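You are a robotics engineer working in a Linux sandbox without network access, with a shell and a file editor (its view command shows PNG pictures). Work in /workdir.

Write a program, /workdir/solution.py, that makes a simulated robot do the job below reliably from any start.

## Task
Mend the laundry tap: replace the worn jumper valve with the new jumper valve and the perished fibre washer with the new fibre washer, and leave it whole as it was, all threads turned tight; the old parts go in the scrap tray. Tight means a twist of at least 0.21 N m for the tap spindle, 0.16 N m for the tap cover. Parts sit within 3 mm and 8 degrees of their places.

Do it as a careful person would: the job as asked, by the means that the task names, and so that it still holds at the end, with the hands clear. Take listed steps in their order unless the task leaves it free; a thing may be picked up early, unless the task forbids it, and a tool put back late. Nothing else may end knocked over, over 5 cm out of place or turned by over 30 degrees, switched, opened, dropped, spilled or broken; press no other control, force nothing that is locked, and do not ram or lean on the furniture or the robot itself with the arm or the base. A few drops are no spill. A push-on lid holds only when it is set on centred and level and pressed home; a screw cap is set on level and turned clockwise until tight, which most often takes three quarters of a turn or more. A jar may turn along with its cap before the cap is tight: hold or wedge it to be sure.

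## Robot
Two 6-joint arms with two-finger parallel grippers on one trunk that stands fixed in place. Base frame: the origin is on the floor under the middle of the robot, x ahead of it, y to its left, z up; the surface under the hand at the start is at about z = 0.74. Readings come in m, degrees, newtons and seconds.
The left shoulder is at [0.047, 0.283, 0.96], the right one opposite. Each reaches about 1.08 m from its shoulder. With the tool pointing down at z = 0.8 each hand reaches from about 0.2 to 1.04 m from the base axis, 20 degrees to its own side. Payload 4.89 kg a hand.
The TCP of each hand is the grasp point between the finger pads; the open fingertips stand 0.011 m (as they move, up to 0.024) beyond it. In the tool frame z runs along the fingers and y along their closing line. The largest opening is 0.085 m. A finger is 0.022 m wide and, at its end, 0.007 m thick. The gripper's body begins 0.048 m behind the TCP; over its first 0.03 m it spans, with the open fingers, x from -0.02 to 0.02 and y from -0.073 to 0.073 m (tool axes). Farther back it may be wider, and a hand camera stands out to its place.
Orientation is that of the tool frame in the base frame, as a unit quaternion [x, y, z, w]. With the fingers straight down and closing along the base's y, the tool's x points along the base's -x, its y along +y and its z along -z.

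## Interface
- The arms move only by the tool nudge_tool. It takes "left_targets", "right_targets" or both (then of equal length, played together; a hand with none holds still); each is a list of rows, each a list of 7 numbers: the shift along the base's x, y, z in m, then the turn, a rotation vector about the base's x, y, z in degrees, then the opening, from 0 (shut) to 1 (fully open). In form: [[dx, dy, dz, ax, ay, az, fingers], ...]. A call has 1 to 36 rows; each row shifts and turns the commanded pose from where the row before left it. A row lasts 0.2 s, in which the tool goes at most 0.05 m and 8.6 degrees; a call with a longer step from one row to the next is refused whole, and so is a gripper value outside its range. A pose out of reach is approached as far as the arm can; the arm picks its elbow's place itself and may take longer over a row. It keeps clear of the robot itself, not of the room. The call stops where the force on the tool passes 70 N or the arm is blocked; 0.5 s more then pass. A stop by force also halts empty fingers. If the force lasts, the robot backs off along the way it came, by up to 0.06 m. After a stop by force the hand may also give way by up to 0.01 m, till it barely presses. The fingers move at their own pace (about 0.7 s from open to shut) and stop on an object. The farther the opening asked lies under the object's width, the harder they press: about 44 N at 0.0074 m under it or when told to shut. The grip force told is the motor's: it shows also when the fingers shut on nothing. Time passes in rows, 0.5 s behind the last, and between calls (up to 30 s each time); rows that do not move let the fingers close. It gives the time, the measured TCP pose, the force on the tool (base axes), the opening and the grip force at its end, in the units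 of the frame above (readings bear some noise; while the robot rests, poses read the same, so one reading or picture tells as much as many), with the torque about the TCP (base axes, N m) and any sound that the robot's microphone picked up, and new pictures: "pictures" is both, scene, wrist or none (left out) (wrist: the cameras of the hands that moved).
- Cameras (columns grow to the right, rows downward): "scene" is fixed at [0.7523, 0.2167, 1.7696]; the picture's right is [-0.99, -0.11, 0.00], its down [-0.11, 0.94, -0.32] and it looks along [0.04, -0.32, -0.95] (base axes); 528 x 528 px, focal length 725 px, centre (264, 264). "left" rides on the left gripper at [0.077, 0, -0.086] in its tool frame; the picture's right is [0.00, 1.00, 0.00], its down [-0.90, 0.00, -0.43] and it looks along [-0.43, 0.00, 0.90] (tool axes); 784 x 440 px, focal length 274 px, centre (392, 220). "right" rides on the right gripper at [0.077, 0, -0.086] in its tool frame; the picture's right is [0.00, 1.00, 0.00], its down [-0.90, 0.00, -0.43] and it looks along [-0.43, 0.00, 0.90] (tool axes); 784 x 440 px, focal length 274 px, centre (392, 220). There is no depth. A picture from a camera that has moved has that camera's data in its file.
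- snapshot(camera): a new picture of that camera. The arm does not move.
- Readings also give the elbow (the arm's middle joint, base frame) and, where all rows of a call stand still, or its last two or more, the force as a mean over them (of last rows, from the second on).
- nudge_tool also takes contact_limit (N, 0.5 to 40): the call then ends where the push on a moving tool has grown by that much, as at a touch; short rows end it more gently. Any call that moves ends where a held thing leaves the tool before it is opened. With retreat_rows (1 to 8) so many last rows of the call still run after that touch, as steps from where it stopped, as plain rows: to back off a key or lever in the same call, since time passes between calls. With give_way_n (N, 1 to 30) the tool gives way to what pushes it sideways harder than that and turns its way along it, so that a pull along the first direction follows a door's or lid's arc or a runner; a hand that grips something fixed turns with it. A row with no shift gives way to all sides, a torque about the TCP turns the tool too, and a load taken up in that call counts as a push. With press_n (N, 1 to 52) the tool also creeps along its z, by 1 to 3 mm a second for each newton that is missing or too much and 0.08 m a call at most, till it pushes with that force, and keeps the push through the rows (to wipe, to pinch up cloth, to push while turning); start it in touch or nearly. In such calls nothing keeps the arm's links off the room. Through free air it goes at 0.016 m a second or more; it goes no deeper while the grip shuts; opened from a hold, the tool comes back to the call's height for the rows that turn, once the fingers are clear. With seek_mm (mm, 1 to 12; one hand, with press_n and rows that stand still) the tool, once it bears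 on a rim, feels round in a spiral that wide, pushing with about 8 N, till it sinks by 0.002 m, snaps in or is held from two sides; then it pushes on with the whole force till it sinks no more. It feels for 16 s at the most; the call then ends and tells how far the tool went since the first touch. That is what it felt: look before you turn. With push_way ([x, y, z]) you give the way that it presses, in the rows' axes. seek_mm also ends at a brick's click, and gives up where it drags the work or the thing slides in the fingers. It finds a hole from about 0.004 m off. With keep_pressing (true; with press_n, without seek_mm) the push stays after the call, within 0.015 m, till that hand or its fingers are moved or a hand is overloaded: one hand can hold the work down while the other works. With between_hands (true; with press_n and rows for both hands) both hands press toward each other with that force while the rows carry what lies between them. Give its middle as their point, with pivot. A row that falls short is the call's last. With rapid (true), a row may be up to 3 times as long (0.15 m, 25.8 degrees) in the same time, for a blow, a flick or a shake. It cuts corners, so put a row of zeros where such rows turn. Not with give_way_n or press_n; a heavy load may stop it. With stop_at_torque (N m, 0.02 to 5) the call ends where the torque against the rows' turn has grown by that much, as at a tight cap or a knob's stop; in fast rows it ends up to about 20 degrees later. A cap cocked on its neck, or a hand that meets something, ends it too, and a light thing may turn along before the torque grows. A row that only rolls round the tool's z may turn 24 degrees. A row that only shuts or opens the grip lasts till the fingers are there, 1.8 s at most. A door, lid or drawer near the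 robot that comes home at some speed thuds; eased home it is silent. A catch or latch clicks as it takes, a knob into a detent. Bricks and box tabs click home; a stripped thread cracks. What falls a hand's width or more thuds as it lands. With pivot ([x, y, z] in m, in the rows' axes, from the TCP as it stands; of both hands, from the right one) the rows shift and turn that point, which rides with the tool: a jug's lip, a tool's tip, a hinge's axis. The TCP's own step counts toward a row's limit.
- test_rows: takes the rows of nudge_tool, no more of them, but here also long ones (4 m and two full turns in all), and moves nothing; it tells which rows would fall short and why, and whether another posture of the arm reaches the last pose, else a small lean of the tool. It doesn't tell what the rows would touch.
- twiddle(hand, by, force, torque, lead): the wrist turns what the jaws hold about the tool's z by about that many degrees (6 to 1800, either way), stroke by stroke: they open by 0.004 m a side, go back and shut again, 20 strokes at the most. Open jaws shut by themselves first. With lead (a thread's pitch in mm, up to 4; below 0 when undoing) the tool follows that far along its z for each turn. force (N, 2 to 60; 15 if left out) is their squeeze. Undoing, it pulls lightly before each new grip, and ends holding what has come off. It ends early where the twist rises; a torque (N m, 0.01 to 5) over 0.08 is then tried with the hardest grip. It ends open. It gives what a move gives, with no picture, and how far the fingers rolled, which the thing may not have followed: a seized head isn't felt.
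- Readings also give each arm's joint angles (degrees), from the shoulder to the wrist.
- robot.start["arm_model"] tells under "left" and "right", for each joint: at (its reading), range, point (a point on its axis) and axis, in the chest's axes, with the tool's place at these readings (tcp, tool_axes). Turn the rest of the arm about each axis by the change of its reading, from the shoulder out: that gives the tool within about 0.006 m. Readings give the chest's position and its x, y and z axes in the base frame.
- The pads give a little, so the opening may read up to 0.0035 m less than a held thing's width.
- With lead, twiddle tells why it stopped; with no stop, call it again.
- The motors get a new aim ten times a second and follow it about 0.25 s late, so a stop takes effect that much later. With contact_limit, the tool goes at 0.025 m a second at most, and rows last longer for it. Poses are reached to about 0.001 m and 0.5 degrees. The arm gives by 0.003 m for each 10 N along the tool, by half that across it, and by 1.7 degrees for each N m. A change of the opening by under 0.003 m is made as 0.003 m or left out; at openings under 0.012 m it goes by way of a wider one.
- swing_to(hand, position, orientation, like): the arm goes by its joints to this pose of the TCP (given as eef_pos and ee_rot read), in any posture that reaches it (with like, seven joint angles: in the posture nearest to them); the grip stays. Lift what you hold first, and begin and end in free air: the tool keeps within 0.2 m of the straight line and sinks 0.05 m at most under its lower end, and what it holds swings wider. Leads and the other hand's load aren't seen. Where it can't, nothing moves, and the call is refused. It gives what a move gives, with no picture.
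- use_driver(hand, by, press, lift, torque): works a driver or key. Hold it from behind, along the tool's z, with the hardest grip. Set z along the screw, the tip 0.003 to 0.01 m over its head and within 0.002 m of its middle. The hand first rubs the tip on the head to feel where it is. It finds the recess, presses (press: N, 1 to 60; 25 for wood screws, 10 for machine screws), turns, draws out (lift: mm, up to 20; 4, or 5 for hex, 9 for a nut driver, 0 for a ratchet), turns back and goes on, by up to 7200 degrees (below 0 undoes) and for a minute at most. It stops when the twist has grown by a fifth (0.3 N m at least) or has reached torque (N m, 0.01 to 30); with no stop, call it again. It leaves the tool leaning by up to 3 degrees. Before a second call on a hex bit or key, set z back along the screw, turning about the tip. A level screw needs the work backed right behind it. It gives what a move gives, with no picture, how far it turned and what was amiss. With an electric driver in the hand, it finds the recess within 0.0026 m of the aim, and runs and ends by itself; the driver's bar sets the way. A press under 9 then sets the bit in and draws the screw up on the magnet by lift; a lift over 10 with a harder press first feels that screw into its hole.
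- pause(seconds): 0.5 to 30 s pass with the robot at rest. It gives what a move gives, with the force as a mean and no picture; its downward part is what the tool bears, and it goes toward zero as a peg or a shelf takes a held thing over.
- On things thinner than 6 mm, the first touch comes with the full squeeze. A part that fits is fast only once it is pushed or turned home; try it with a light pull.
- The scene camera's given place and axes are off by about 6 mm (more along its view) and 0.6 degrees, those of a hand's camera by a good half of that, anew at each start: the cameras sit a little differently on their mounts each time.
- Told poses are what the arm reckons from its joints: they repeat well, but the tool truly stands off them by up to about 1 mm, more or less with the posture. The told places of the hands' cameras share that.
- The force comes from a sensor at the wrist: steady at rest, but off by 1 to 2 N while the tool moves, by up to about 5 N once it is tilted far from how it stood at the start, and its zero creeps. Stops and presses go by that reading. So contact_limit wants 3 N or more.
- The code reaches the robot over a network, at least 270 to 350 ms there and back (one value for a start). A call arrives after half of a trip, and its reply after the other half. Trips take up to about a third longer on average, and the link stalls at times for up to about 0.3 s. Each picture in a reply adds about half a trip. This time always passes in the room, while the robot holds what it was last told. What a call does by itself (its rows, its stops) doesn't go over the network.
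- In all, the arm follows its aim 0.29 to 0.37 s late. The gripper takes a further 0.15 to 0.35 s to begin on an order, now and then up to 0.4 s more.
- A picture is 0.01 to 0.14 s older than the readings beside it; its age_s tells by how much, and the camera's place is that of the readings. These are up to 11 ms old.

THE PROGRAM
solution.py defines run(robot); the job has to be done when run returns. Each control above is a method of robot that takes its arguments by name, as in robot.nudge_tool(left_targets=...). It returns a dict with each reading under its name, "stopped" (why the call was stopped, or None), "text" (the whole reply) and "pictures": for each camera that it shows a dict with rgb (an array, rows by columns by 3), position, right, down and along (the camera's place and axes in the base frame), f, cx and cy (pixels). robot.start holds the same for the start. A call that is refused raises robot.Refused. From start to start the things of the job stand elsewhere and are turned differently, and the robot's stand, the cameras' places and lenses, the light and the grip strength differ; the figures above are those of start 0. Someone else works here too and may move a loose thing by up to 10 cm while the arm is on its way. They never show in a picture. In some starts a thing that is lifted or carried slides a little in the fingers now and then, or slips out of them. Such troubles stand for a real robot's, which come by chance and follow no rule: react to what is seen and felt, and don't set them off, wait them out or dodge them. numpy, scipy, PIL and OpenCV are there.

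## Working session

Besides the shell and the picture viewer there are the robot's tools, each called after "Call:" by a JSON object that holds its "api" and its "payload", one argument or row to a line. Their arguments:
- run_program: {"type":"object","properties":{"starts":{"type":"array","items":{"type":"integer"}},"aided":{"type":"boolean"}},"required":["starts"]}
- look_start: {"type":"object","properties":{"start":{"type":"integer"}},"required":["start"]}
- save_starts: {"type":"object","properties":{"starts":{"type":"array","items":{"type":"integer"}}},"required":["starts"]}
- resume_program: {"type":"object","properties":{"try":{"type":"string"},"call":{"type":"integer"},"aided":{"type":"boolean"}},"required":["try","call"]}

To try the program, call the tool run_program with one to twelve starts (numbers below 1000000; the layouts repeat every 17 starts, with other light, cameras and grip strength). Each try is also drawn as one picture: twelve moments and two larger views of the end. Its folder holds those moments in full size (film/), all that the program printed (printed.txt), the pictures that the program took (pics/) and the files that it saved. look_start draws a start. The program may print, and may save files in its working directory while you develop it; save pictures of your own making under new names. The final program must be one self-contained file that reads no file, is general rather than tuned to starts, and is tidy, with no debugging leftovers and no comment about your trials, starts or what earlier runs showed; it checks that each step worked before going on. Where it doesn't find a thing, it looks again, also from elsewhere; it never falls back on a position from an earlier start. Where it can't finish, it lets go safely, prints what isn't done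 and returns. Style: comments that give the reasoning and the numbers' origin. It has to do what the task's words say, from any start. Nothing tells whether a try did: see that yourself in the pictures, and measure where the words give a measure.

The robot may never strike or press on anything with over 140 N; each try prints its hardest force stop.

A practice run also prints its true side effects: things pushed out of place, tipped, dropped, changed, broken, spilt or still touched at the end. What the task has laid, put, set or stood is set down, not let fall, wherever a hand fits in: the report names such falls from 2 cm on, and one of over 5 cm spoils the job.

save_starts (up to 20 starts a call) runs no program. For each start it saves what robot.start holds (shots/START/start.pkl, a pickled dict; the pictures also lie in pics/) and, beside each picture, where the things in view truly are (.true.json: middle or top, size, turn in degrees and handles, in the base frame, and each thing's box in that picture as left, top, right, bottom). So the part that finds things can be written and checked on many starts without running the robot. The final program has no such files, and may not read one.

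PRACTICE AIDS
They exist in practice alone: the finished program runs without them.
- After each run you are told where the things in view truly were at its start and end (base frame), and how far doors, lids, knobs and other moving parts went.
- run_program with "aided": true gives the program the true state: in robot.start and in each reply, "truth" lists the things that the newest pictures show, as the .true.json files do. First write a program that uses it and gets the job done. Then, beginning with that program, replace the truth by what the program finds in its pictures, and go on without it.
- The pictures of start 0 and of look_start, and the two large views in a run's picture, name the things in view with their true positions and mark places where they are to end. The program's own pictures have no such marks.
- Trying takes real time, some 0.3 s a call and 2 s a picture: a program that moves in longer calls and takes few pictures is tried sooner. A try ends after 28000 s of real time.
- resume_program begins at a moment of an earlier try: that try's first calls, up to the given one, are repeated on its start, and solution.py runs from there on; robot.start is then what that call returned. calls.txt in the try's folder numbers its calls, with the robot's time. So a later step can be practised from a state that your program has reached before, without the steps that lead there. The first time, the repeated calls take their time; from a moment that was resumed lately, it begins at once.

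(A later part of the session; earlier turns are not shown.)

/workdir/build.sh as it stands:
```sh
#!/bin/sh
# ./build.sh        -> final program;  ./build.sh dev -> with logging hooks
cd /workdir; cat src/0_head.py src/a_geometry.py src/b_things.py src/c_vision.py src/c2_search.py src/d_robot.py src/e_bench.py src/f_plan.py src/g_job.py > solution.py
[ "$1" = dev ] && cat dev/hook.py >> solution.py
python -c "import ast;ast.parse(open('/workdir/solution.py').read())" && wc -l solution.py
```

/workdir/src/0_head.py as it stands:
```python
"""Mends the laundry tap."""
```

```bash
cd /workdir; cat src/g_job.py
```

```text
# ---------------------------------------------------------------- the job

TAKING_OFF = (BUTTON, HANDLE, COVER, SPINDLE)
SCRAP = (OLD_VALVE, OLD_WASHER)
FITTING = (NEW_VALVE, NEW_WASHER, SPINDLE, COVER, HANDLE, BUTTON)
ATTEMPTS = 8            # for one part; standing a fallen one up can take three of them


class Job:
    def __init__(self, robot):
        self.robot, self.hand = robot, Hand(robot, "right")
        self.bench = Bench(robot, self.hand)
        self.planner = Planner(self.bench)
        self.carried = None     # (part, grip) while a part hangs in the fingers alone
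        self.fastened = set()   # parts that were felt to be tight or home
        self.handle_yaw = 0     # on the tap, as it was

    # ------------------------------------------------------------ gripping and letting go

    def close_on(self, part, width):
        """Shuts the fingers and checks that they hold something of that width (the pads give up to 3.5 mm)."""
        self.hand.jaws(0)
        if not -5 * MM < self.hand["opening"] - width < 3 * MM or self.hand["opening"] < 3 * MM:
            raise Setback(f"the fingers didn't close on the {part.name}")

    def regrip(self, part, yaw, z):
        """Takes a new grip on a threaded part, with the wrist turned back."""
        goal = Pose(attitude(yaw), at_height(self.bench.tap.p, z))
        # The hexagon's corners stand 2.3 mm beyond its flats.
        self.hand.jaws(part.width + 12 * MM)
        self.hand.move(goal)
        self.hand.trim(goal)
        self.close_on(part, part.width)

    def take(self, part, grip):
        """Grips the part, frees it if it is on the tap, and lifts it clear."""
        hand, bench = self.hand, self.bench
        pose = bench.places[part]
        hand.width = grip.opening
        bench.travel(self.planner.backed_off(part, grip, grip.tool))
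        # It may have been moved while the hand was on its way.
        if drift(bench.picture(), part.shape, pose, bench.bodies(part)) > 4 * MM:
            raise Setback(f"the {part.name} is no longer where it was")
        hand.trim(self.planner.backed_off(part, grip, grip.tool))
        touched = hand.feel(grip.tool.p - hand.pose.p)
        if np.linalg.norm(grip.tool.p - hand.pose.p) > 2.5 * MM:
            self.planner.failed.append(grip.tool)
            raise Setback(f"the fingers met something on the way to the {part.name}")
        # Fingertips that have come down on the board stay just above it.
        hand.trim(Pose(grip.tool.R, at_height(grip.tool.p, hand.pose.p[2] + 0.5 * MM)) if touched else grip.tool)
        bench.unsure.add(part)
        self.fastened.discard(part)
        rest = hand["force"][2]
        self.close_on(part, grip.width)
        seated = bench.on_tap(pose) and pose.tilt < 1
        if seated and part.tight:
            self.unscrew(part, rest)
        elif seated and part is BUTTON:
            self.pull_off(rest)
        # Slowly till it is past what it sat on, so that a part that jams doesn't lift the tap.
        rise = bench.z + part.entry - pose.p[2] if bench.on_tap(pose) else 20 * MM
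        if hand.feel((max(rise, 0) + 5 * MM) * UP, limit=12):
            raise Setback(f"the {part.name} doesn't come free")
        self.carried = part, grip

    def release(self, part, grip):
        """Opens the fingers and draws them back along their axis."""
        self.carried = None
        self.hand.jaws(grip.opening)
        self.hand.move(self.planner.backed_off(part, grip, self.hand.pose), step=20 * MM)

    def set_down(self, part, grip, tool):
        """Lowers the part till it is felt to rest; the 12 mm each way allow for a slide in the fingers."""
        hand, bench = self.hand, self.bench
        bench.travel(tool.shifted(12 * MM * UP))
        if self.hand["opening"] < grip.width - 5 * MM:
            raise Setback(f"the {part.name} has slipped out")
        if not hand.feel(-26 * MM * UP) or hand.pose.p[2] > tool.p[2] + 9 * MM:
            self.planner.failed.append(tool)
            raise Setback(f"the place for the {part.name} isn't as it was")
        bench.places[part] = Pose(tool.R, at_height(hand.pose.p, tool.p[2])) @ grip.held
        self.release(part, grip)
        if grip.pitch == 0:
            bench.unsure.discard(part)

    def recover(self):
        """Leaves the hand empty and high after a setback: a carried part is set down on the board first."""
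        hand, bench = self.hand, self.bench
        for rank in range(3):
            part, grip = self.carried or (None, None)
            if part is None or hand["opening"] < grip.width - 5 * MM or hand["grasp_force"] < 10:
                break
            spots = self.planner.board_spots(part, grip.pitch == 0)[rank:]
            places = (self.planner.set_down(part, grip, tilt, spots) for tilt in (0, part.lying or 0, 180))
            place = next(filter(None, places), None)
            with contextlib.suppress(Setback):
                if place:
                    self.set_down(part, grip, place)
        self.carried = None
        with contextlib.suppress(Setback):
            hand.jaws(min(hand["opening"] + 12 * MM, WIDEST))
            hand.feel(-30 * MM * hand.pose.axis, limit=10)
        hand.move(Pose(hand.pose.R, at_height(hand.pose.p, max(bench.high, hand.pose.p[2]))))
        self.robot.pause(seconds=2)     # for what has fallen to come to rest

    # ------------------------------------------------------------ threads and the button

    def stroke(self, by, pace, lead=0.0, **options):
        """Rolls by that many degrees, following the thread; `lead` more at the start keeps a light pull or push."""
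        count = int(np.ceil(abs(by) / pace))
        shifts = np.full(count, PITCH * by / 360 / count)
        shifts[:3] += lead / 3
        return self.hand.send([self.hand.row(shift * UP, by / count * UP) for shift in shifts], **options)

    def unscrew(self, part, rest):
        """Turns the part anticlockwise under a pull of about 5 N, until it follows that pull."""
        hand = self.hand
        self.stroke(24, 8)      # gently, while the thread breaks loose
        for _ in range(2 * THREAD_TURNS + 1):
            self.stroke(max(YAW_LIMIT - hand.yaw, 1), 23.5, 2 * MM)
            z = hand.pose.p[2]
            if hand["force"][2] - rest > -3.2:
                hand.send([hand.row(3 * MM * UP)])
                if hand.pose.p[2] > z + 2 * MM and hand["force"][2] - rest > -4:
                    return
            # 300 degrees are five flats of the hexagon.
            self.regrip(part, hand.yaw - 2 * YAW_LIMIT, z)
        raise Setback(f"the {part.name} doesn't come off its thread")

    def screw_tight(self, part):
        """Turns the part clockwise from the start of its thread until the twist is twice what is asked."""
        hand = self.hand
        z = self.bench.z + part.seat + PITCH * THREAD_TURNS + part.tips + tip_reach(part.width)
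        turned, yaw = 0, hand.yaw
        while turned < 360 * (THREAD_TURNS + 2):
            self.regrip(part, yaw, z)
            rest = hand["wrist_torque"][2]
            # Fast rows overrun a stop, so the stroke that should end the thread is slow.
            stopped = self.stroke(-2 * YAW_LIMIT, 23.5 if turned < 360 * (THREAD_TURNS - 1) else 12,
                                  -3 * MM if turned == 0 else -1 * MM, stop_at_torque=0.15)
            while stopped and hand.yaw > -YAW_LIMIT - 5:
                hand.send([hand.row(rotation=-1.5 * UP)])
                twist = hand["wrist_torque"][2] - rest
                if twist > 2 * part.tight + 0.03:
                    if turned + yaw - hand.yaw < 360 * (THREAD_TURNS - 1):
                        raise Setback(f"the {part.name} binds before the end of its thread")
                    self.fastened.add(part)
                    return
            turned, z = turned + yaw - hand.yaw, hand.pose.p[2]
            yaw = YAW_LIMIT - (YAW_LIMIT + 3 - hand.yaw) % 60 + 3
        raise Setback(f"the thread of the {part.name} doesn't take")

    def pull_off(self, rest):
        """Pulls on the button, 2 N more at each step, till it comes. The tap weighs 27 N and mustn't be lifted."""
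        hand, z = self.hand, self.hand.pose.p[2]
        for step in range(20):
            hand.send([hand.row(1 * MM * UP)])
            if hand.pose.p[2] > z + 3 * MM and hand["force"][2] - rest > -5:
                return
            if hand["force"][2] - rest < -25:
                break
        hand.send([hand.row(-(step + 1) * MM * UP / 4)] * 4)
        raise Setback("the button doesn't come off")

    def press_button(self, grip):
        """Presses the button home with the shut fingertips, and tries it with a pull of about 4 N."""
        hand, bench = self.hand, self.bench
        tool = hand.pose
        self.release(BUTTON, grip)
        for trial in (True, False):
            bench.feel_button()
            hand.send([hand.row()] * 15, press_n=48)
            hand.move(hand.pose.shifted(25 * MM * UP))
            if trial:
                hand.width = grip.opening
                goal = Pose(tool.R, bench.seat(BUTTON).p + (BUTTON.tips + tip_reach(BUTTON.width)) * UP)
                hand.send([hand.row()])
                hand.move(goal, step=10 * MM)
                hand.trim(goal)
                self.close_on(BUTTON, BUTTON.width)
                z = hand.pose.p[2]
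                hand.send([hand.row(2 * MM * UP)])
                fast = hand.pose.p[2] < z + 1 * MM
                hand.send([hand.row(-2 * MM * UP)])
                self.release(BUTTON, grip)
        if not fast or abs(bench.feel_button() - bench.z - TAP_TOP) > 1.5 * MM:
            raise Setback("the button isn't home")
        self.fastened.add(BUTTON)

    # ------------------------------------------------------------ the three kinds of step

    def grip_yaw(self, part, pose):
        """The yaw to take a part with: a thread wants the whole stroke ahead."""
        return -YAW_LIMIT if part.tight and self.bench.on_tap(pose) else 0

    def is_aside(self, part, pose):
        return pose.tilt < 1 and not self.bench.on_tap(pose)

    def put_aside(self, part, pose):
        """Stands the part on the board, or lays it there as a step on the way to that."""
        grip, place = self.planner.transfer(part, pose, self.grip_yaw(part, pose), (0, part.lying or 0),
                                            self.planner.board_spots(part, pose.tilt < 1))
        self.take(part, grip)
        self.set_down(part, grip, place)

    def is_scrapped(self, part, pose):
        if self.bench.on_tap(pose):
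            return False
        x, y, z = self.bench.find_tray().inverse()(pose(part.shape.points)).T
        return abs(x).max() < 45 * MM and abs(y).max() < 60 * MM and z.min() < 10 * MM

    def scrap(self, part, pose):
        if self.bench.on_tap(pose):
            self.bench.find_tray()
        tilts = sorted((0, part.lying or 0), key=lambda tilt: abs(tilt - pose.tilt))
        grip, place = self.planner.transfer(part, pose, 0, tilts, self.planner.tray_spots(part))
        self.take(part, grip)
        self.set_down(part, grip, place)

    def is_fitted(self, part, pose):
        """Well inside the 3 mm and 8 degrees that are allowed, and fastened if it can be."""
        turned = wrapped(pose.yaw - self.bench.tap.yaw - self.handle_yaw, 90) if part is HANDLE else 0
        return (np.linalg.norm(pose.p - self.bench.seat(part).p) < 2 * MM and pose.tilt < 4 and abs(turned) < 5
                and (part in self.fastened or not (part.tight or part is BUTTON)))

    def fit(self, part, pose):
        """Takes the part squarely and puts it on the tap; one that isn't standing free is first stood on the board."""
        hand, bench = self.hand, self.bench
        grip = self.is_aside(part, pose) and self.planner.square_grip(part, pose, 0)
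        if not grip:
            return self.put_aside(part, pose)
        if part is SPINDLE and not self.is_fitted(NEW_VALVE, bench.find(NEW_VALVE)):
            return self.achieve(NEW_VALVE, self.is_fitted, self.fit)
        self.take(part, grip)
        yaw = YAW_LIMIT if part.tight else wrapped(bench.tap.yaw + self.handle_yaw, 90)
        home = Pose(attitude(yaw), bench.seat(part).p + (grip.held.p[2] + PITCH * THREAD_TURNS * bool(part.tight)) * UP)
        above = Pose(home.R, at_height(home.p, bench.z + part.entry + grip.held.p[2] + 8 * MM))
        bench.travel(above)
        hand.trim(above)
        picture, held = bench.picture(), hand.pose @ grip.held
        if drift(picture, part.shape, held) > 2.5 * MM:
            raise Setback(f"the {part.name} has slid in the fingers")
        if drift(picture, TAP_SHAPE, bench.tap, [(part.shape, held), *bench.bodies(part)[1:]]) > 3 * MM:
            self.recover()
            bench.look_round()
            raise Setback("the tap is no longer where it was")
        hand.feel((home.p[2] - above.p[2] - 4 * MM) * UP)
        # Washer and button sit so little lower at home than on a rim that the height doesn't tell.
        for count in range(2):
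            if hand.pose.p[2] > home.p[2] + 2.5 * MM or (count == 0 and part in (NEW_WASHER, BUTTON)):
                hand.send([hand.row()], press_n=8, seek_mm=3)
                hand.feel((home.p[2] - hand.pose.p[2] - 4 * MM) * UP)
        if hand.pose.p[2] > home.p[2] + 3 * MM:
            raise Setback(f"the {part.name} doesn't go into its place")
        self.carried = None
        bench.places[part] = Pose(home.R @ grip.held.R, bench.seat(part).p)
        if part is BUTTON:
            self.press_button(grip)
        elif part.tight:
            self.screw_tight(part)
            bench.places[part] = Pose(hand.pose.R @ grip.held.R, bench.seat(part).p)
        if part is not BUTTON:
            self.release(part, grip)
        bench.unsure.discard(part)

    # ------------------------------------------------------------ all of it

    def achieve(self, part, done, step):
        """Looks at the part and takes the step, over again, until a look shows that it is done."""
        for _ in range(ATTEMPTS):
            try:
                pose = self.bench.find(part)
                if done(part, pose):
                    return
                step(part, pose)
            except (Setback, self.robot.Refused) as trouble:
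                print("Setback:", trouble)
                self.recover()
        raise Stuck(f"the {part.name} couldn't be brought to its place")

    def steps(self):
        return ([(f"take off the {part.name}", part, self.is_aside, self.put_aside) for part in TAKING_OFF]
                + [(f"put the {part.name} in the tray", part, self.is_scrapped, self.scrap) for part in SCRAP]
                + [(f"fit the {part.name}", part, self.is_fitted, self.fit) for part in FITTING]
                + [(f"check that the {part.name} is in the tray", part, self.is_scrapped, self.scrap) for part in SCRAP])

    def run(self):
        left, steps = Hand(self.robot, "left"), self.steps()
        try:
            # One hand does it all. The other makes room and uncovers the scene camera's view.
            left.move(Pose(attitude(0), np.array([0.45, 0.36, 1.15])))
            self.bench.first_look()
            while steps:
                _, part, done, step = steps[0]
                self.achieve(part, done, step)
                steps.pop(0)
            print("The tap is mended.")
        except (Stuck, Setback, self.robot.Refused) as trouble:
            print(f"Stopped, as {trouble}. Not done:", "; ".join(step[0] for step in steps))
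        with contextlib.suppress(Setback, self.robot.Refused):
            self.recover()
            self.hand.move(Pose(attitude(0), at_height(self.hand.pose.p, self.bench.high + 0.05)))


def run(robot):
    Job(robot).run()
```

```bash
cd /workdir; ls dev; cat dev/extra.py 2>/dev/null; ./build.sh dev
```

```text
base.py
cal.pkl
cam.py
ds.py
e1.py
e10.py
e11.py
e12.py
e13.py
e14.py
e2.py
e3.py
e4.py
e5.py
e6.py
e7.py
e8.py
e9.py
hook.py
layouts.pkl
mont.py
p1.py
p2.py
poses.pkl
shapes0.py
t_big.py
t_gr.py
t_small.py
tomo.py
v2.py
vt.py
1600 solution.py
```

Call:
{"api": "run_program", "payload": {
  "starts": [0,9,15],
  "aided": true
}}

```text
start 0: the program ran to its end; ended at 348 s after 190 calls; force stops 0; side effects: none; picture: runs/027_start0/film.png
truly, at the start (base frame, m): jumper valve middle [0.699, -0.196, 0.767], turned -31.0 degrees; fibre washer middle [0.555, -0.018, 0.76], turned -180.0 degrees; cross handle middle [0.82, -0.068, 0.875], turned -180.0 degrees; tap spindle middle [0.82, -0.068, 0.858], turned -180.0 degrees; tap cover middle [0.82, -0.068, 0.838], turned 180.0 degrees; tap button middle [0.82, -0.068, 0.891], turned -180.0 degrees; tap scrap top [0.593, -0.2, 0.753], turned 76.0 degrees; scrap tray middle [0.593, -0.2, 0.76], turned 76.0 degrees
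truly, at the end (base frame, m): jumper valve middle [0.699, -0.196, 0.767], turned -31.0 degrees; fibre washer middle [0.555, -0.018, 0.76], turned 180.0 degrees; cross handle middle [0.82, -0.068, 0.875], turned -180.0 degrees; tap spindle middle [0.82, -0.068, 0.858], turned -180.0 degrees; tap cover middle [0.82, -0.068, 0.838], turned 180.0 degrees; tap button middle [0.649, -0.074, 0.755], turned -156.0 degrees; tap scrap top [0.593, -0.2, 0.753], turned 76.0 degrees; scrap tray middle [0.593, -0.2, 0.76], turned 76.0 degrees; tap body middle [0.839, -0.068, 0.79], turned 180.0 degrees; tap board middle [0.82, -0.093, 0.753], turned 180.0 degrees; apricot towel middle [0.364, -0.07, 0.759], its own corners [[0.454, 0.016, 0.747], [0.271, 0.012, 0.747], [0.283, -0.165, 0.792], [0.456, -0.172, 0.747]], 30% lying open; towel basket middle [0.365, -0.078, 0.757], turned -180.0 degrees; tap leaflet middle [0.903, -0.37, 0.873], turned 174.0 degrees
Setback: the fingers met something on the way to the tap button
Setback: the fingers met something on the way to the tap button
Stopped, as the tap button couldn't be brought to its place. Not done: take off the tap button; take off the cross handle; take off the tap cover; tak

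start 9: the program ran to its end; ended at 801 s after 364 calls; force stops 0; side effects: none; picture: runs/027_start9/film.png
truly, at the start (base frame, m): jumper valve middle [0.688, -0.369, 0.746], turned -163.0 degrees; fibre washer middle [0.555, -0.118, 0.76], turned 180.0 degrees; cross handle middle [0.82, -0.168, 0.875], turned -180.0 degrees; tap cover middle [0.82, -0.168, 0.838], turned 180.0 degrees; tap button middle [0.82, -0.168, 0.891], turned -180.0 degrees; tap scrap top [0.558, -0.248, 0.753], turned 180.0 degrees; scrap tray middle [0.558, -0.248, 0.76], turned 180.0 degrees; tap leaflet middle [0.85, -0.515, 0.873], turned -169.0 degrees; apricot towel middle [0.364, -0.17, 0.759], its own corners [[0.454, -0.084, 0.747], [0.271, -0.088, 0.747], [0.283, -0.265, 0.792], [0.456, -0.272, 0.747]], 30% lying open; towel basket middle [0.365, -0.178, 0.757], turned -180.0 degrees
truly, at the end (base frame, m): jumper valve middle [0.688, -0.369, 0.746], turned -163.0 degrees; fibre washer middle [0.555, -0.118, 0.76], turned -180.0 degrees; cross handle middle [0.679, -0.249, 0.759], turned 180.0 degrees; tap spindle middle [0.82, -0.168, 0.858], turned -180.0 degrees; tap cover middle [0.644, -0.126, 0.772], turned 90.0 degrees; tap button middle [0.718, -0.112, 0.755], turned -42.0 degrees; perished fibre washer middle [0.82, -0.168, 0.831], turned -180.0 degrees; tap scrap top [0.558, -0.248, 0.753], turned -180.0 degrees; tap body middle [0.839, -0.168, 0.79], turned -180.0 degrees; tap board middle [0.82, -0.193, 0.753], turned -180.0 degrees; scrap tray middle [0.558, -0.248, 0.76], turned -180.0 degrees; tap leaflet middle [0.85, -0.515, 0.873], turned -169.0 degrees
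is no longer where it was
Setback: the fingers didn't close on the tap spindle
Setback: the fingers didn't close on the tap spindle
Setback: the fingers didn't close on the tap spindle
Setback: the fingers didn't close on the tap spindle
Setback: the fingers didn't close on the tap spindle
Setback: the fingers didn't close on the tap spindle
Setback: the fingers didn't close on the tap spindle
Setback: the fingers didn't close on the tap spindle
Stopped, as the tap spindle couldn't be brought to its place. Not done: take off the tap spindle; put the worn jumper valve in the tray; put the peris

start 15: the program ran to its end; ended at 618 s after 283 calls; force stops 0; side effects: none; picture: runs/027_start15/film.png
truly, at the start (base frame, m): jumper valve middle [0.481, -0.162, 0.757], turned 99.0 degrees; fibre washer middle [0.555, -0.118, 0.76], turned -180.0 degrees; cross handle middle [0.82, -0.168, 0.875], turned -180.0 degrees; tap cover middle [0.82, -0.168, 0.838], turned 180.0 degrees; tap button middle [0.82, -0.168, 0.891], turned -180.0 degrees; tap scrap top [0.592, -0.3, 0.753], turned 89.0 degrees; scrap tray middle [0.592, -0.3, 0.76], turned 89.0 degrees; tap leaflet middle [0.785, -0.515, 0.873], turned -180.0 degrees; apricot towel middle [0.364, -0.17, 0.759], its own corners [[0.454, -0.084, 0.747], [0.27, -0.088, 0.747], [0.283, -0.265, 0.792], [0.456, -0.272, 0.747]], 30% lying open; towel basket middle [0.365, -0.178, 0.757], turned -180.0 degrees
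truly, at the end (base frame, m): jumper valve middle [0.481, -0.162, 0.757], turned 99.0 degrees; fibre washer middle [0.555, -0.118, 0.76], turned -180.0 degrees; cross handle middle [0.671, -0.126, 0.759], turned -180.0 degrees; tap spindle middle [0.82, -0.168, 0.858], turned -180.0 degrees; tap cover middle [0.615, -0.189, 0.772], turned 86.0 degrees; tap button middle [0.692, -0.198, 0.755], turned -179.0 degrees; perished fibre washer middle [0.82, -0.168, 0.831], turned -180.0 degrees; tap scrap top [0.592, -0.3, 0.753], turned 89.0 degrees; tap body middle [0.839, -0.168, 0.79], turned -180.0 degrees; tap board middle [0.82, -0.193, 0.753], turned -180.0 degrees; scrap tray middle [0.592, -0.3, 0.76], turned 89.0 degrees; tap leaflet middle [0.785, -0.515, 0.873], turned -180.0 degrees
Setback: the fingers didn't close on the tap spindle
Setback: the fingers didn't close on the tap spindle
Setback: the fingers didn't close on the tap spindle
Setback: the fingers didn't close on the tap spindle
Setback: the fingers didn't close on the tap spindle
Setback: the fingers didn't close on the tap spindle
Setback: the fingers didn't close on the tap spindle
Setback: the fingers didn't close on the tap spindle
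Stopped, as the tap spindle couldn't be brought to its place. Not done: take off the tap spindle; put the worn jumper valve in the tray; put the peris
```

```bash
cd /workdir; cut -c1-220 runs/027_start0/log.txt | head -70; echo; cut -c1-220 runs/027_start15/log.txt | head -120
```

```text
   0.0 spot_tap ('[0.8297 -0.0701 0.7490]', 0.1) cpu 0.7
  25.3 spot_tap ('[0.8216 -0.0691 0.7490]', -0.0) cpu 1.8
  46.5 calibrated [1.0 -30.0 -105.2] [0.8203 -0.0681 0.7490] -0.7 0.37
  55.3    feel True [-0.6 -0.8 172.4] yaw 0 F [-0.4 -0.4 0.7] Tz 0.01 w 0.0
  55.3 button top 0.8974
  55.3 calibrated [0.6 -29.7 -105.8] [0.8204 -0.0681 0.7494] -0.9 0.37
  55.3 stock tray ('[0.593 -0.200 0.749]', 77) leaflet ('[0.860 -0.326 0.740]', 30) cpu 2.4
  55.3    seen? True fibre washer [788.93 0.76 1319.92 0.96] at [-266.1 50.8 9.9] tilt 1 yaw -121 ERR [-0.7 0.7 0.8] true tilt 0
  55.3    seen? False fibre washer [627.01 0.19 363.90 0.27] at [40.9 -275.6 99.4] tilt 91 yaw 146 ERR [307.7 -325.2 88.7] true tilt 0
  55.3    seen? False fibre washer [878.20 0.26 2610.88 0.19] at [9.4 -17.0 165.5] tilt 76 yaw 85 ERR [274.7 -65.6 155.3] true tilt 0
  55.3 search fibre washer True cpu 4.0
  55.3    seen? False jumper valve [450.81 0.28 831.42 1.00] at [-255.2 -83.7 49.1] tilt 91 yaw 56 ERR [-137.5 26.7 31.2] true tilt 0
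  55.3    seen? False jumper valve [233.67 0.31 410.43 0.94] at [-185.3 -187.0 14.4] tilt 106 yaw -104 ERR [-57.6 -43.0 -8.1] true tilt 0
  55.3    seen? True jumper valve [517.70 0.49 687.36 0.98] at [-121.0 -128.9 0.8] tilt 1 yaw 2 ERR [0.5 -0.7 1.2] true tilt 0
  55.3    seen? False jumper valve [542.30 0.27 1248.56 0.84] at [-251.0 -144.9 122.5] tilt 103 yaw -97 ERR [-126.6 0.3 100.7] true tilt 0
  55.3 search jumper valve True cpu 7.3
  55.3 ===== put_aside tap button
  79.5    follow [0.2 -0.7] 0.3 0.42
  79.5    seen? True tap button [553.65 0.44 2505.34 0.95] at [0.3 -0.5 135.6] tilt 6 yaw -5 ERR [0.6 0.1 0.0] true tilt 0
  79.5    seen? True tap button [553.65 0.44 2505.34 0.95] at [0.3 -0.5 135.6] tilt 6 yaw -5 ERR [0.6 0.1 0.0] true tilt 0
  79.5 found tap button at [0.5 0.3 136.0] tilt 0 yaw 0 ERR [0.9 0.2 0.4] true tilt 0 cpu 0.8
  79.5 plan grip [0.5 0.3 161.5] yaw 0 lean [0 0] pitch 0 open 34 place [-128.0 -30.0 25.5] yaw 0 lean [0 0] cpu 0.4
  83.7    drift 1.0
  89.5    feel False [0.5 -0.1 161.9] yaw -0 F [0.4 0.2 0.4] Tz 0.02 w 34.0
  94.5    closed [0.3 0.3 161.3] yaw -0 F [0.1 0.9 -0.2] Tz -0.01 w 18.0
  99.4    sent {}  [0.5 0.2 164.3] yaw -0 F [0.2 -0.2 -0.2] Tz 0.00 w 18.0 ['heard: pop']
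 100.5 pulled [0.5 0.2 164.4] yaw -0 F [0.3 0.1 -0.1] Tz 0.00 w 18.0
 101.9    feel False [0.6 0.1 176.9] yaw -0 F [0.5 0.3 0.0] Tz -0.01 w 18.0
 106.5    feel True [-128.5 -30.1 24.6] yaw 0 F [-0.1 0.0 0.6] Tz 0.02 w 18.0
 119.0    seen? True tap button [491.54 0.56 1617.16 0.82] at [-129.3 -31.2 -1.7] tilt 9 yaw 1 ERR [0.3 -0.3 -1.3] true tilt 0
 119.0    seen? True tap button [491.54 0.56 1617.16 0.82] at [-129.3 -31.2 -1.7] tilt 9 yaw 1 ERR [0.3 -0.3 -1.3] true tilt 0
 119.0 found tap button at [-129.3 -31.2 -1.7] tilt 9 yaw 1 ERR [0.3 -0.3 -1.3] true tilt 0 cpu 0.3
 119.0 plan grip [-128.8 -27.1 23.5] yaw 68 lean [-9 1] pitch 0 open 34 place [-170.0 -6.0 25.5] yaw 0 lean [0 0] cpu 0.5
 124.5    drift 1.0
 130.6    feel True [-128.6 -26.4 25.1] yaw 68 F [0.8 0.0 1.0] Tz -0.01 w 34.7
 135.5    closed [-129.0 -27.2 26.1] yaw 68 F [1.2 -0.3 2.9] Tz -0.02 w 18.0
 137.8    feel False [-128.7 -27.5 50.6] yaw 68 F [0.7 -0.1 0.6] Tz -0.03 w 18.0
 143.2    feel True [-170.2 -5.6 27.2] yaw 0 F [-0.3 0.8 0.8] Tz 0.01 w 17.7
 155.7    seen? True tap button [493.22 0.56 1605.81 0.91] at [-168.7 -6.6 -1.6] tilt 11 yaw -69 ERR [0.0 -0.6 -1.3] true tilt 0
 155.7    seen? True tap button [493.22 0.56 1605.81 0.91] at [-168.7 -6.6 -1.6] tilt 11 yaw -69 ERR [0.0 -0.6 -1.3] true tilt 0
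 155.7 found tap button at [-168.7 -6.6 -1.6] tilt 11 yaw -69 ERR [0.0 -0.6 -1.3] true tilt 0 cpu 0.3
 155.7 plan grip [-167.5 -2.0 23.4] yaw 61 lean [-10 3] pitch 0 open 34 place [-170.0 -6.0 25.5] yaw 0 lean [0 0] cpu 0.5
 161.3    drift 0.0
 164.1    feel True [-166.8 -1.3 25.6] yaw 61 F [0.4 0.9 0.9] Tz 0.00 w 33.7
 169.0    closed [-167.9 -2.3 26.4] yaw 61 F [0.0 0.4 2.0] Tz -0.01 w 18.0
 171.3    feel False [-168.3 -2.6 51.0] yaw 61 F [1.2 0.3 -0.2] Tz -0.06 w 18.0
 176.7    feel True [-169.7 -5.7 27.6] yaw -0 F [0.4 0.2 0.9] Tz 0.02 w 18.0
 189.1    seen? True tap button [493.44 0.57 1613.81 0.91] at [-167.5 -7.0 -1.7] tilt 12 yaw -133 ERR [0.2 0.1 -1.4] true tilt 0
 189.1    seen? True tap button [493.44 0.57 1613.81 0.91] at [-167.5 -7.0 -1.7] tilt 12 yaw -133 ERR [0.2 0.1 -1.4] true tilt 0
 189.1 found tap button at [-167.5 -7.0 -1.7] tilt 12 yaw -133 ERR [0.2 0.1 -1.4] true tilt 0 cpu 0.3
 189.1 plan grip [-166.1 -2.0 23.3] yaw 74 lean [-11 3] pitch 0 open 34 place [-170.0 -6.0 25.5] yaw 0 lean [0 0] cpu 0.5
 193.6    drift 1.0
 197.5    feel True [-165.4 -1.5 24.7] yaw 74 F [0.4 0.3 0.5] Tz 0.00 w 34.3
 200.3    closed [-166.5 -1.9 26.0] yaw 74 F [0.3 0.1 1.1] Tz -0.02 w 17.7
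 202.6    feel False [-166.4 -1.8 50.3] yaw 74 F [0.9 -0.4 -0.1] Tz -0.05 w 17.7
 208.0    feel True [-170.1 -6.5 27.9] yaw 0 F [-0.1 0.2 1.3] Tz 0.02 w 17.7
 220.2    seen? True tap button [496.77 0.58 1614.93 0.91] at [-169.1 -7.8 -1.7] tilt 11 yaw 152 ERR [0.7 0.2 -1.4] true tilt 0
 220.2    seen? True tap button [496.77 0.58 1614.93 0.91] at [-169.1 -7.8 -1.7] tilt 11 yaw 152 ERR [0.7 0.2 -1.4] true tilt 0
 220.2 found tap button at [-169.1 -7.8 -1.7] tilt 11 yaw 152 ERR [0.7 0.2 -1.4] true tilt 0 cpu 0.3
 220.2 plan grip [-167.5 -3.3 23.3] yaw 57 lean [-10 3] pitch 0 open 34 place [-170.0 -6.0 25.5] yaw 0 lean [0 0] cpu 0.5
 225.9    drift 0.0
 231.9    feel True [-167.9 -2.4 25.8] yaw 57 F [0.4 0.5 1.1] Tz 0.00 w 33.7
Setback: the fingers met something on the way to the tap button
 231.9 recover [-167.9 -2.4 25.8] yaw 57 F [0.4 0.5 1.1] Tz 0.00 w 33.7
 235.9    feel False [-166.0 3.1 55.6] yaw 57 F [0.4 0.1 0.1] Tz -0.04 w 45.6
 249.6    seen? True tap button [491.85 0.58 1616.42 0.92] at [-169.4 -7.8 -1.5] tilt 11 yaw 149 ERR [0.6 0.2 -1.2] true tilt 0
 249.6    seen? True tap button [491.85 0.58 1616.42 0.92] at [-169.4 -7.8 -1.5] tilt 11 yaw 149 ERR [0.6 0.2 -1.2] true tilt 0
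 249.6 found tap button at [-169.4 -7.8 -1.5] tilt 11 yaw 149 ERR [0.6 0.2 -1.2] true tilt 0 cpu 0.3
 249.6 plan grip [-167.2 -3.2 23.5] yaw -115 lean [-10 5] pitch 0 open 34 place [-170.0 -6.0 25.5] yaw 0 lean [0 0] cpu 0.9
 254.1    drift 1.0

   0.0 spot_tap ('[0.8189 -0.1655 0.7490]', 0.1) cpu 0.7
  27.4 spot_tap ('[0.8223 -0.1693 0.7490]', -0.3) cpu 1.9
  50.1 calibrated [1.0 -31.1 -114.9] [0.8210 -0.1691 0.7490] -0.8 0.46
  59.4    feel True [0.2 -0.5 172.7] yaw 0 F [0.5 -0.7 1.7] Tz 0.04 w 0.0
  59.4 button top 0.8977
  59.4 calibrated [0.9 -31.0 -115.6] [0.8210 -0.1691 0.7497] -0.8 0.46
  59.4 stock tray ('[0.592 -0.300 0.750]', -92) leaflet ('[0.779 -0.421 0.741]', 0) cpu 2.7
  59.4    seen? True fibre washer [896.51 0.72 1517.44 0.97] at [-265.3 51.1 9.8] tilt 2 yaw -122 ERR [0.8 0.0 1.0] true tilt 0
  59.4    seen? False fibre washer [727.69 0.32 2006.55 0.23] at [9.1 -10.4 160.6] tilt 90 yaw 160 ERR [275.1 -63.0 150.2] true tilt 0
  59.4    seen? False fibre washer [616.77 0.42 729.79 0.00] at [-148.1 -274.5 34.9] tilt 69 yaw 58 ERR [118.2 -324.3 25.2] true tilt 0
  59.4    seen? False fibre washer [344.52 0.40 239.15 0.00] at [67.5 -293.6 77.4] tilt 33 yaw -90 ERR [333.5 -345.5 68.4] true tilt 0
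  59.4 search fibre washer True cpu 5.2
  59.4    seen? False jumper valve [446.32 0.18 811.16 1.00] at [-208.5 -89.9 26.5] tilt 93 yaw 78 ERR [129.8 -114.9 18.4] true tilt 54
  59.4    seen? True jumper valve [456.14 0.49 730.23 0.76] at [-325.1 7.2 -3.5] tilt 51 yaw 178 ERR [0.9 -0.3 0.5] true tilt 54
  59.4    seen? False jumper valve [853.38 0.26 2246.84 0.69] at [-232.0 -94.3 150.2] tilt 91 yaw 13 ERR [107.9 -119.4 142.7] true tilt 54
  59.4    seen? False jumper valve [570.56 0.26 1332.48 0.60] at [-273.8 -86.1 114.6] tilt 91 yaw 140 ERR [65.9 -111.2 107.1] true tilt 54
  59.4 search jumper valve True cpu 7.1
  59.4 ===== put_aside tap button
  85.2    follow [-0.2 0.1] 0.1 0.51
  85.2    seen? True tap button [509.86 0.53 2218.42 0.96] at [-0.9 -1.5 135.3] tilt 11 yaw 4 ERR [0.6 -1.6 -0.2] true tilt 0
  85.2    seen? True tap button [509.86 0.53 2218.42 0.96] at [-0.9 -1.5 135.3] tilt 11 yaw 4 ERR [0.6 -1.6 -0.2] true tilt 0
  85.2 found tap button at [-0.4 -0.1 136.0] tilt 0 yaw -0 ERR [0.7 -1.2 0.7] true tilt 0 cpu 0.8
  85.2 plan grip [-0.4 -0.1 161.5] yaw 0 lean [0 0] pitch 0 open 34 place [-128.0 -30.0 25.5] yaw 0 lean [0 0] cpu 0.4
  89.6    drift 1.1
  96.0    feel False [-1.1 -0.3 161.5] yaw -0 F [0.8 -0.8 0.4] Tz 0.00 w 34.0
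 101.1    closed [-0.2 -0.2 161.8] yaw -0 F [0.3 1.5 0.0] Tz 0.01 w 18.1
 107.4    sent {}  [-0.1 -0.6 166.0] yaw -0 F [0.0 0.2 0.2] Tz 0.01 w 18.1 ['heard: pop']
 107.4 pulled [-0.1 -0.6 166.0] yaw -0 F [0.0 0.2 0.2] Tz 0.01 w 18.1
 109.0    feel False [-0.3 -0.6 177.5] yaw -0 F [-0.2 -0.6 -0.8] Tz 0.00 w 18.1
 113.7    feel True [-128.4 -30.1 25.2] yaw -0 F [0.5 0.1 0.7] Tz 0.00 w 18.1
 126.7    seen? True tap button [467.84 0.63 1482.11 0.80] at [-128.6 -30.6 -1.2] tilt 7 yaw -0 ERR [0.7 -1.0 -0.5] true tilt 0
 126.7    seen? True tap button [467.84 0.63 1482.11 0.80] at [-128.6 -30.6 -1.2] tilt 7 yaw -0 ERR [0.7 -1.0 -0.5] true tilt 0
 126.7 found tap button at [-128.3 -29.6 -0.0] tilt 0 yaw 0 ERR [0.8 -0.7 0.7] true tilt 0 cpu 0.3
 126.7 ===== put_aside cross handle
 136.0    follow [0.0 0.3] 0.4 0.51
 136.0    seen? True cross handle [1987.90 0.51 8034.69 0.87] at [0.0 0.1 115.6] tilt 0 yaw 0 ERR [1.1 -1.0 0.3] true tilt 0
 136.0    seen? True cross handle [1987.90 0.51 8034.69 0.87] at [0.0 0.1 115.6] tilt 0 yaw 0 ERR [1.1 -1.0 0.3] true tilt 0
 136.0 found cross handle at [0.1 0.0 116.0] tilt 0 yaw 0 ERR [1.1 -1.1 0.7] true tilt 0 cpu 1.0
 136.0 plan grip [0.1 0.0 137.0] yaw 0 lean [0 -0] pitch 0 open 74 place [-149.0 42.0 21.0] yaw 0 lean [0 0] cpu 0.0
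 140.4    drift 0.0
 143.4    feel False [0.3 0.2 136.7] yaw 0 F [0.4 -0.1 0.1] Tz 0.01 w 73.9
 145.8    closed [0.2 0.2 137.1] yaw 0 F [0.4 0.1 0.3] Tz 0.01 w 58.0
 148.6    feel False [-0.2 0.0 169.1] yaw 0 F [0.7 -0.4 -0.9] Tz -0.02 w 58.0
 153.6    feel True [-148.7 42.1 20.8] yaw 0 F [0.3 -0.8 1.3] Tz 0.01 w 58.0
 166.5    seen? True cross handle [1691.48 0.51 6226.63 0.79] at [-149.1 42.3 -0.9] tilt 1 yaw -0 ERR [1.0 -0.8 -0.2] true tilt 0
 166.5    seen? True cross handle [1691.48 0.51 6226.63 0.79] at [-149.1 42.3 -0.9] tilt 1 yaw -0 ERR [1.0 -0.8 -0.2] true tilt 0
 166.5 found cross handle at [-149.0 42.4 -0.0] tilt 0 yaw -0 ERR [1.1 -0.7 0.7] true tilt 0 cpu 0.5
 166.5 ===== put_aside tap cover
 176.3    follow [-0.1 0.1] 0.5 0.46
 176.3    seen? True tap cover [3062.16 0.56 16936.21 0.65] at [-0.2 -0.1 66.3] tilt 0 yaw -0 ERR [0.9 -1.1 1.0] true tilt 0
 176.3    seen? True tap cover [3062.16 0.56 16936.21 0.65] at [-0.2 -0.1 66.3] tilt 0 yaw -0 ERR [0.9 -1.1 1.0] true tilt 0
 176.3 found tap cover at [-0.2 -0.0 66.0] tilt 0 yaw -0 ERR [0.8 -1.1 0.7] true tilt 0 cpu 0.9
 176.3 plan grip [-0.2 -0.0 101.0] yaw -150 lean [0 0] pitch 0 open 68 place [-206.0 -21.0 35.0] yaw 0 lean [0 0] cpu 0.0
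 182.1    drift 0.0
 189.1    feel False [-0.1 0.2 101.0] yaw -150 F [0.6 -0.5 0.3] Tz 0.02 w 68.5
 191.5    closed [-0.0 0.0 101.3] yaw -150 F [0.2 -0.9 0.3] Tz 0.01 w 52.1
 193.1    stroke False [-0.1 0.0 101.4] yaw -126 F [0.7 -0.4 0.5] Tz -0.06 w 52.1
 196.5    stroke False [0.1 0.0 102.5] yaw 150 F [-0.3 -0.3 -5.8] Tz -0.04 w 52.1
 208.8    closed [0.1 -0.3 103.2] yaw -150 F [2.2 -2.9 1.4] Tz 0.00 w 52.1
 212.5    stroke False [-0.2 -0.3 104.6] yaw 150 F [0.5 -0.4 -6.1] Tz -0.05 w 52.1
 224.8    closed [0.6 0.1 104.4] yaw -150 F [0.6 -0.9 0.0] Tz -0.03 w 52.1
 228.4    stroke False [0.5 -0.7 105.7] yaw 150 F [-0.2 -3.0 -4.3] Tz -0.06 w 52.1
 240.2    closed [0.5 0.1 105.9] yaw -150 F [0.3 -0.5 -0.1] Tz -0.01 w 52.1
 243.8    stroke False [0.3 -0.6 107.2] yaw 150 F [0.1 -0.3 -5.8] Tz -0.04 w 52.1
 253.3    closed [-0.0 -0.1 107.5] yaw -150 F [0.1 -0.2 2.6] Tz 0.00 w 52.1
 256.9    stroke False [0.3 -0.1 110.4] yaw 150 F [-0.2 -0.3 -0.9] Tz -0.03 w 52.1
 263.2    feel False [0.1 -0.3 195.1] yaw 150 F [0.4 -0.5 -0.9] Tz -0.03 w 52.1
 269.2    feel True [-205.2 -20.5 36.5] yaw 0 F [0.7 0.1 0.8] Tz 0.00 w 51.7
 281.9    seen? True tap cover [3202.14 0.57 16248.29 0.59] at [-205.3 -20.2 -0.1] tilt 0 yaw 147 ERR [0.7 -0.4 0.6] true tilt 0
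 281.9    seen? True tap cover [3202.14 0.57 16248.29 0.59] at [-205.3 -20.2 -0.1] tilt 0 yaw 147 ERR [0.7 -0.4 0.6] true tilt 0
 281.9 found tap cover at [-205.3 -20.4 -0.0] tilt 0 yaw -0 ERR [0.7 -0.5 0.7] true tilt 0 cpu 0.4
 281.9 ===== put_aside tap spindle
 291.9    follow [0.2 0.0] 0.4 0.51
 291.9    seen? True tap spindle [1541.59 0.61 5966.51 0.90] at [0.1 -0.1 75.1] tilt 0 yaw -0 ERR [1.1 -1.3 0.8] true tilt 0
 291.9    seen? True tap spindle [1541.59 0.61 5966.51 0.90] at [0.1 -0.1 75.1] tilt 0 yaw -0 ERR [1.1 -1.3 0.8] true tilt 0
 291.9 found tap spindle at [0.0 -0.2 75.0] tilt 0 yaw -0 ERR [1.1 -1.3 0.7] true tilt 0 cpu 0.8
 291.9 plan grip [0.0 -0.2 110.5] yaw -120 lean [0 -0] pitch 0 open 45 place [-101.0 -105.0 35.5] yaw 0 lean [0 0] cpu 0.1
 297.0    drift 0.0
 303.1    feel False [-0.1 0.1 110.2] yaw -120 F [0.5 0.5 0.1] Tz 0.00 w 44.7
Setback: the fingers didn't close on the tap spindle
 305.3 recover [-0.1 0.0 110.3] yaw -120 F [-0.8 0.2 1.9] Tz -0.05 w 32.8
 309.5    feel False [0.3 -0.1 140.2] yaw -120 F [0.7 -0.2 0.4] Tz -0.02 w 45.1
 322.9    follow [0.0 0.1] 0.4 0.52
 322.9    seen? True tap spindle [1539.26 0.61 5950.89 0.89] at [-0.1 -0.1 75.2] tilt 0 yaw 0 ERR [0.9 -1.2 0.9] true tilt 0
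 322.9 found tap spindle at [-0.1 -0.1 75.0] tilt 0 yaw 0 ERR [0.9 -1.2 0.7] true tilt 0 cpu 8.8
 322.9 plan grip [-0.1 -0.1 110.5] yaw -120 lean [0 -0] pitch 0 open 45 place [-101.0 -105.0 35.5] yaw 0 lean [0 0] cpu 0.1
 335.9    drift 0.0
 344.5    feel False [-0.7 -1.1 111.3] yaw -120 F [0.2 -1.3 0.5] Tz -0.01 w 45.1
Setback: the fingers didn't close on the tap spindle
 348.6 recover [-0.2 -0.1 110.7] yaw -120 F [-0.6 -0.7 0.9] Tz 0.00 w 32.8
 352.8    feel False [-0.0 -0.2 140.7] yaw -120 F [-0.2 -1.3 -0.2] Tz -0.03 w 45.1
 365.8    follow [0.0 0.1] 0.3 0.51
 365.8    seen? True tap spindle [1541.83 0.61 5969.95 0.90] at [-0.1 -0.0 75.1] tilt 0 yaw 60 ERR [0.9 -1.2 0.8] true tilt 0
 365.8 found tap spindle at [-0.1 -0.1 75.0] tilt 0 yaw 60 ERR [0.9 -1.2 0.7] true tilt 0 cpu 9.0
 365.8 plan grip [-0.1 -0.1 110.5] yaw -120 lean [0 -0] pitch 0 open 45 place [-101.0 -105.0 35.5] yaw 0 lean [0 0] cpu 0.1
 379.0    drift 0.0
 387.4    feel False [0.4 0.7 111.5] yaw -120 F [0.0 -0.3 0.3] Tz 0.00 w 45.1
Setback: the fingers didn't close on the tap spindle
 390.3 recover [-0.3 -0.1 110.6] yaw -120 F [0.2 -0.6 -0.1] Tz -0.01 w 32.8
 394.5    feel False [-0.6 -0.2 140.3] yaw -120 F [1.1 -0.3 -0.1] Tz -0.01 w 45.1
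 407.2    follow [0.1 0.2] 0.3 0.51
 407.2    seen? True tap spindle [1540.50 0.56 5961.28 0.88] at [0.1 -0.0 75.2] tilt 0 yaw 0 ERR [1.1 -1.1 0.9] true tilt 0
 407.2 found tap spindle at [0.1 0.0 75.0] tilt 0 yaw 0 ERR [1.1 -1.1 0.7] true tilt 0 cpu 9.0
 407.2 plan grip [0.1 0.0 110.5] yaw -120 lean [-0 -0] pitch 0 open 45 place [-101.0 -105.0 35.5] yaw 0 lean [0 0] cpu 0.1
 420.5    drift 0.0
 428.0    feel False [-0.0 0.5 110.4] yaw -120 F [0.4 0.1 0.8] Tz 0.01 w 45.1
Setback: the fingers didn't close on the tap spindle
 433.6 recover [0.2 0.1 110.8] yaw -120 F [-1.6 0.5 -0.3] Tz 0.01 w 32.8
 437.7    feel False [0.3 0.2 140.1] yaw -120 F [-0.5 -0.1 0.5] Tz -0.01 w 45.1
 450.4    follow [0.2 0.0] 0.4 0.52
 450.4    seen? True tap spindle [1540.03 0.61 5958.49 0.90] at [0.0 -0.1 75.0] tilt 0 yaw 60 ERR [1.0 -1.3 0.7] true tilt 0
 450.4 found tap spindle at [-0.0 -0.2 75.0] tilt 0 yaw 60 ERR [1.0 -1.3 0.7] true tilt 0 cpu 9.3
 450.4 plan grip [-0.0 -0.2 110.5] yaw -120 lean [0 -0] pitch 0 open 45 place [-101.0 -105.0 35.5] yaw 0 lean [0 0] cpu 0.1
 464.0    drift 0.0
 469.2    feel False [0.6 0.0 110.5] yaw -120 F [-0.3 -0.3 0.1] Tz 0.01 w 45.1
Setback: the fingers didn't close on the tap spindle
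 472.9 recover [0.1 -0.2 110.4] yaw -120 F [0.0 0.2 0.9] Tz 0.03 w 32.8
 477.1    feel False [-0.0 0.0 140.0] yaw -120 F [0.1 0.1 0.0] Tz 0.00 w 45.1
 490.7    follow [0.1 0.1] 0.4 0.52
 490.7    seen? True tap spindle [1542.64 0.60 5977.04 0.88] at [0.0 -0.1 75.4] tilt 0 yaw -0 ERR [1.0 -1.3 1.1] true tilt 0
```

```bash
cd /workdir; cat dev/v2.py; cat dev/ds.py | head -40; ls runs/027_start0 runs/027_start0/pics | head -60; grep -n "stock\|drift\|Setback" runs/027_start9/log.txt | head -30
```

```text
import sys,time; sys.path.insert(0,'/workdir/dev')
from ds import *
for f in ('a_geometry','b_things','c_vision','c2_search'): exec(compile(open(f'/workdir/src/{f}.py').read(),f,'exec'))
LEVER=np.array([0,-0.0325,-0.1105])
PARTS={p.name:p for p in (BUTTON,HANDLE,COVER,SPINDLE,OLD_VALVE,NEW_VALVE,OLD_WASHER,NEW_WASHER)}
def cal(d):
    C=pickle.load(open('/workdir/dev/cal.pkl','rb')); return [Pose(*a) for a in C[d]]
class Run:
    def __init__(s,d):
        s.R=rec(d); s.mount,s.tap=cal(d)[:2]; s.bc=BOARD_COLOUR; s.d=d
        if s.tap.R[0,0]<0: s.tap=Pose(s.tap.R@turn(180*UP),s.tap.p)
        ring=s.tap(np.concatenate([rectangle(190,150,0),rectangle(220,170,0)]))
        s.bc=np.median(np.concatenate([p.read(p.tone,p.project(ring))[p.shows(ring)] for p in s.pics('calib')]),0)
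    def pic(s,r): return Picture(r['pic'],s.mount,Pose(Rotation.from_quat(r['R']).as_matrix(),np.array(r['p'])),r['w'],s.bc)
    def recs(s,tag): return [r for r in s.R if r['tag']==tag]
    def pics(s,tag): return [s.pic(r) for r in s.recs(tag)]
    def truth(s,*tags):
        t={}
        for r in s.R:
            if r['tag'] in tags: t.update(T(r))
        return t
def overlay(p,shape,pose,others=(),half=None,out=300,raw=False):
    c=pose(shape.middle); u,v=p.project(c); half=half or int(shape.radius*1.25*p.f/p.camera.inverse()(c)[2])+6; sc=out/2/half
    M=np.array([[sc,0,-(u-half)*sc],[0,sc,-(v-half)*sc]]); im=cv2.warpAffine(p.rgb,M,(out,out),flags=cv2.INTER_CUBIC)
    if raw: return im
    pts,n,l=outline_points(p,shape,pose,others)
    if len(pts):
        px=p.project(pose(pts)); o,s=edges_near(p,px,n,0.8)
        for q,k in zip(px*sc+M[:,2],s): cv2.circle(im,(int(q[0]*8),int(q[1]*8)),8,(0,255,0) if k>0.35 else (255,0,255),-1,cv2.LINE_AA,3)
    return im
def label(im,t): cv2.putText(im,t,(2,11),0,0.38,(255,255,255),1,cv2.LINE_AA); return im
np.set_printoptions(precision=2,suppress=True,linewidth=200)
import pickle,glob,numpy as np,cv2
from PIL import Image
def rec(d): return pickle.load(open(d+'/rec.pkl','rb'))
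def T(r): return {t['name']:t for t in r['truth']}
def proj(c,P):
    q=np.atleast_2d(P)-c['position']; z=q@c['along']
    return np.stack([c['cx']+c['f']*(q@c['right'])/z,c['cy']+c['f']*(q@c['down'])/z],-1)
def crop(c,P,half,sc=2):
    u,v=proj(c,P)[0]; im=Image.fromarray(c['rgb']).crop((int(u)-half,int(v)-half,int(u)+half,int(v)+half))
    return np.array(im.resize((int(2*half*sc),)*2,Image.LANCZOS))
def mont(ims,cols,out='/tmp/m.png'):
    h=max(i.shape[0] for i in ims); w=max(i.shape[1] for i in ims)
    M=np.zeros((h*((len(ims)+cols-1)//cols),w*cols,3),np.uint8)
    for k,i in enumerate(ims):
        if i.ndim==2: i=np.dstack([i]*3)
        M[(k//cols)*h:(k//cols)*h+i.shape[0],(k%cols)*w:(k%cols)*w+i.shape[1]]=i
    Image.fromarray(M).save(out)
def rect(c,o,ex,ey,hx,hy,ppm=7,grid=5):
    gx=np.arange(-hx*ppm,hx*ppm)/ppm; gy=np.arange(hy*ppm,-hy*ppm,-1)/ppm
    X,Y=np.meshgrid(gx,gy); P=np.array(o)+(X[...,None]*np.array(ex)+Y[...,None]*np.array(ey))/1000
    uv=(proj(c,P.reshape(-1,3))-0.5).reshape(*X.shape,2).astype(np.float32)
    im=cv2.remap(c['rgb'],uv[...,0],uv[...,1],cv2.INTER_CUBIC)
    for x in range(-(hx//grid)*grid,hx,grid):
        for y in range(-(hy//grid)*grid,hy,grid):
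            u,v=int((x+hx)*ppm),int((hy-y)*ppm); im[max(v-1,0):v+1,max(u-1,0):u+1]=(0,255,0) if x and y else (255,0,255)
    return im
runs/027_start0:
calls.txt
film
film.png
log.txt
pics
printed.txt
rec.pkl
solution.py

runs/027_start0/pics:
000_left.json
000_left.png
000_right.json
000_right.png
000_scene.json
000_scene.png
002_scene.json
002_scene.png
006_right.json
006_right.png
008_right.json
008_right.png
010_right.json
010_right.png
013_right.json
013_right.png
015_right.json
015_right.png
017_right.json
017_right.png
020_right.json
020_right.png
022_right.json
022_right.png
025_right.json
025_right.png
027_right.json
027_right.png
030_right.json
030_right.png
032_right.json
032_right.png
035_right.json
035_right.png
037_right.json
037_right.png
040_right.json
040_right.png
046_right.json
046_right.png
048_right.json
048_right.png
051_right.json
051_right.png
053_right.json
053_right.png
077_right.json
077_right.png
080_right.json
7:  59.9 stock tray ('[0.558 -0.248 0.749]', 0) leaflet ('[0.828 -0.424 0.740]', 10) cpu 2.6
24: 109.5    drift 0.0
29:Setback: the tap button doesn't come free
36: 143.6    drift 1.1
45: 179.0    drift 1.5
54: 212.1    drift 1.1
63: 251.1    drift inf
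64:Setback: the tap button is no longer where it was
69: 294.2 stock tray ('[0.560 -0.248 0.749]', 0) leaflet ('[0.828 -0.424 0.740]', 10) cpu 2.6
83: 325.5    drift 0.0
97: 369.1    drift 1.2
121: 486.7    drift 0.0
123:Setback: the fingers didn't close on the tap spindle
130: 530.7    drift 0.0
132:Setback: the fingers didn't close on the tap spindle
139: 569.8    drift 0.0
141:Setback: the fingers didn't close on the tap spindle
148: 607.5    drift 0.0
150:Setback: the fingers didn't close on the tap spindle
157: 645.3    drift 0.0
159:Setback: the fingers didn't close on the tap spindle
166: 683.1    drift 0.0
168:Setback: the fingers didn't close on the tap spindle
175: 728.3    drift 0.0
177:Setback: the fingers didn't close on the tap spindle
184: 767.6    drift 0.0
186:Setback: the fingers didn't close on the tap spindle
```

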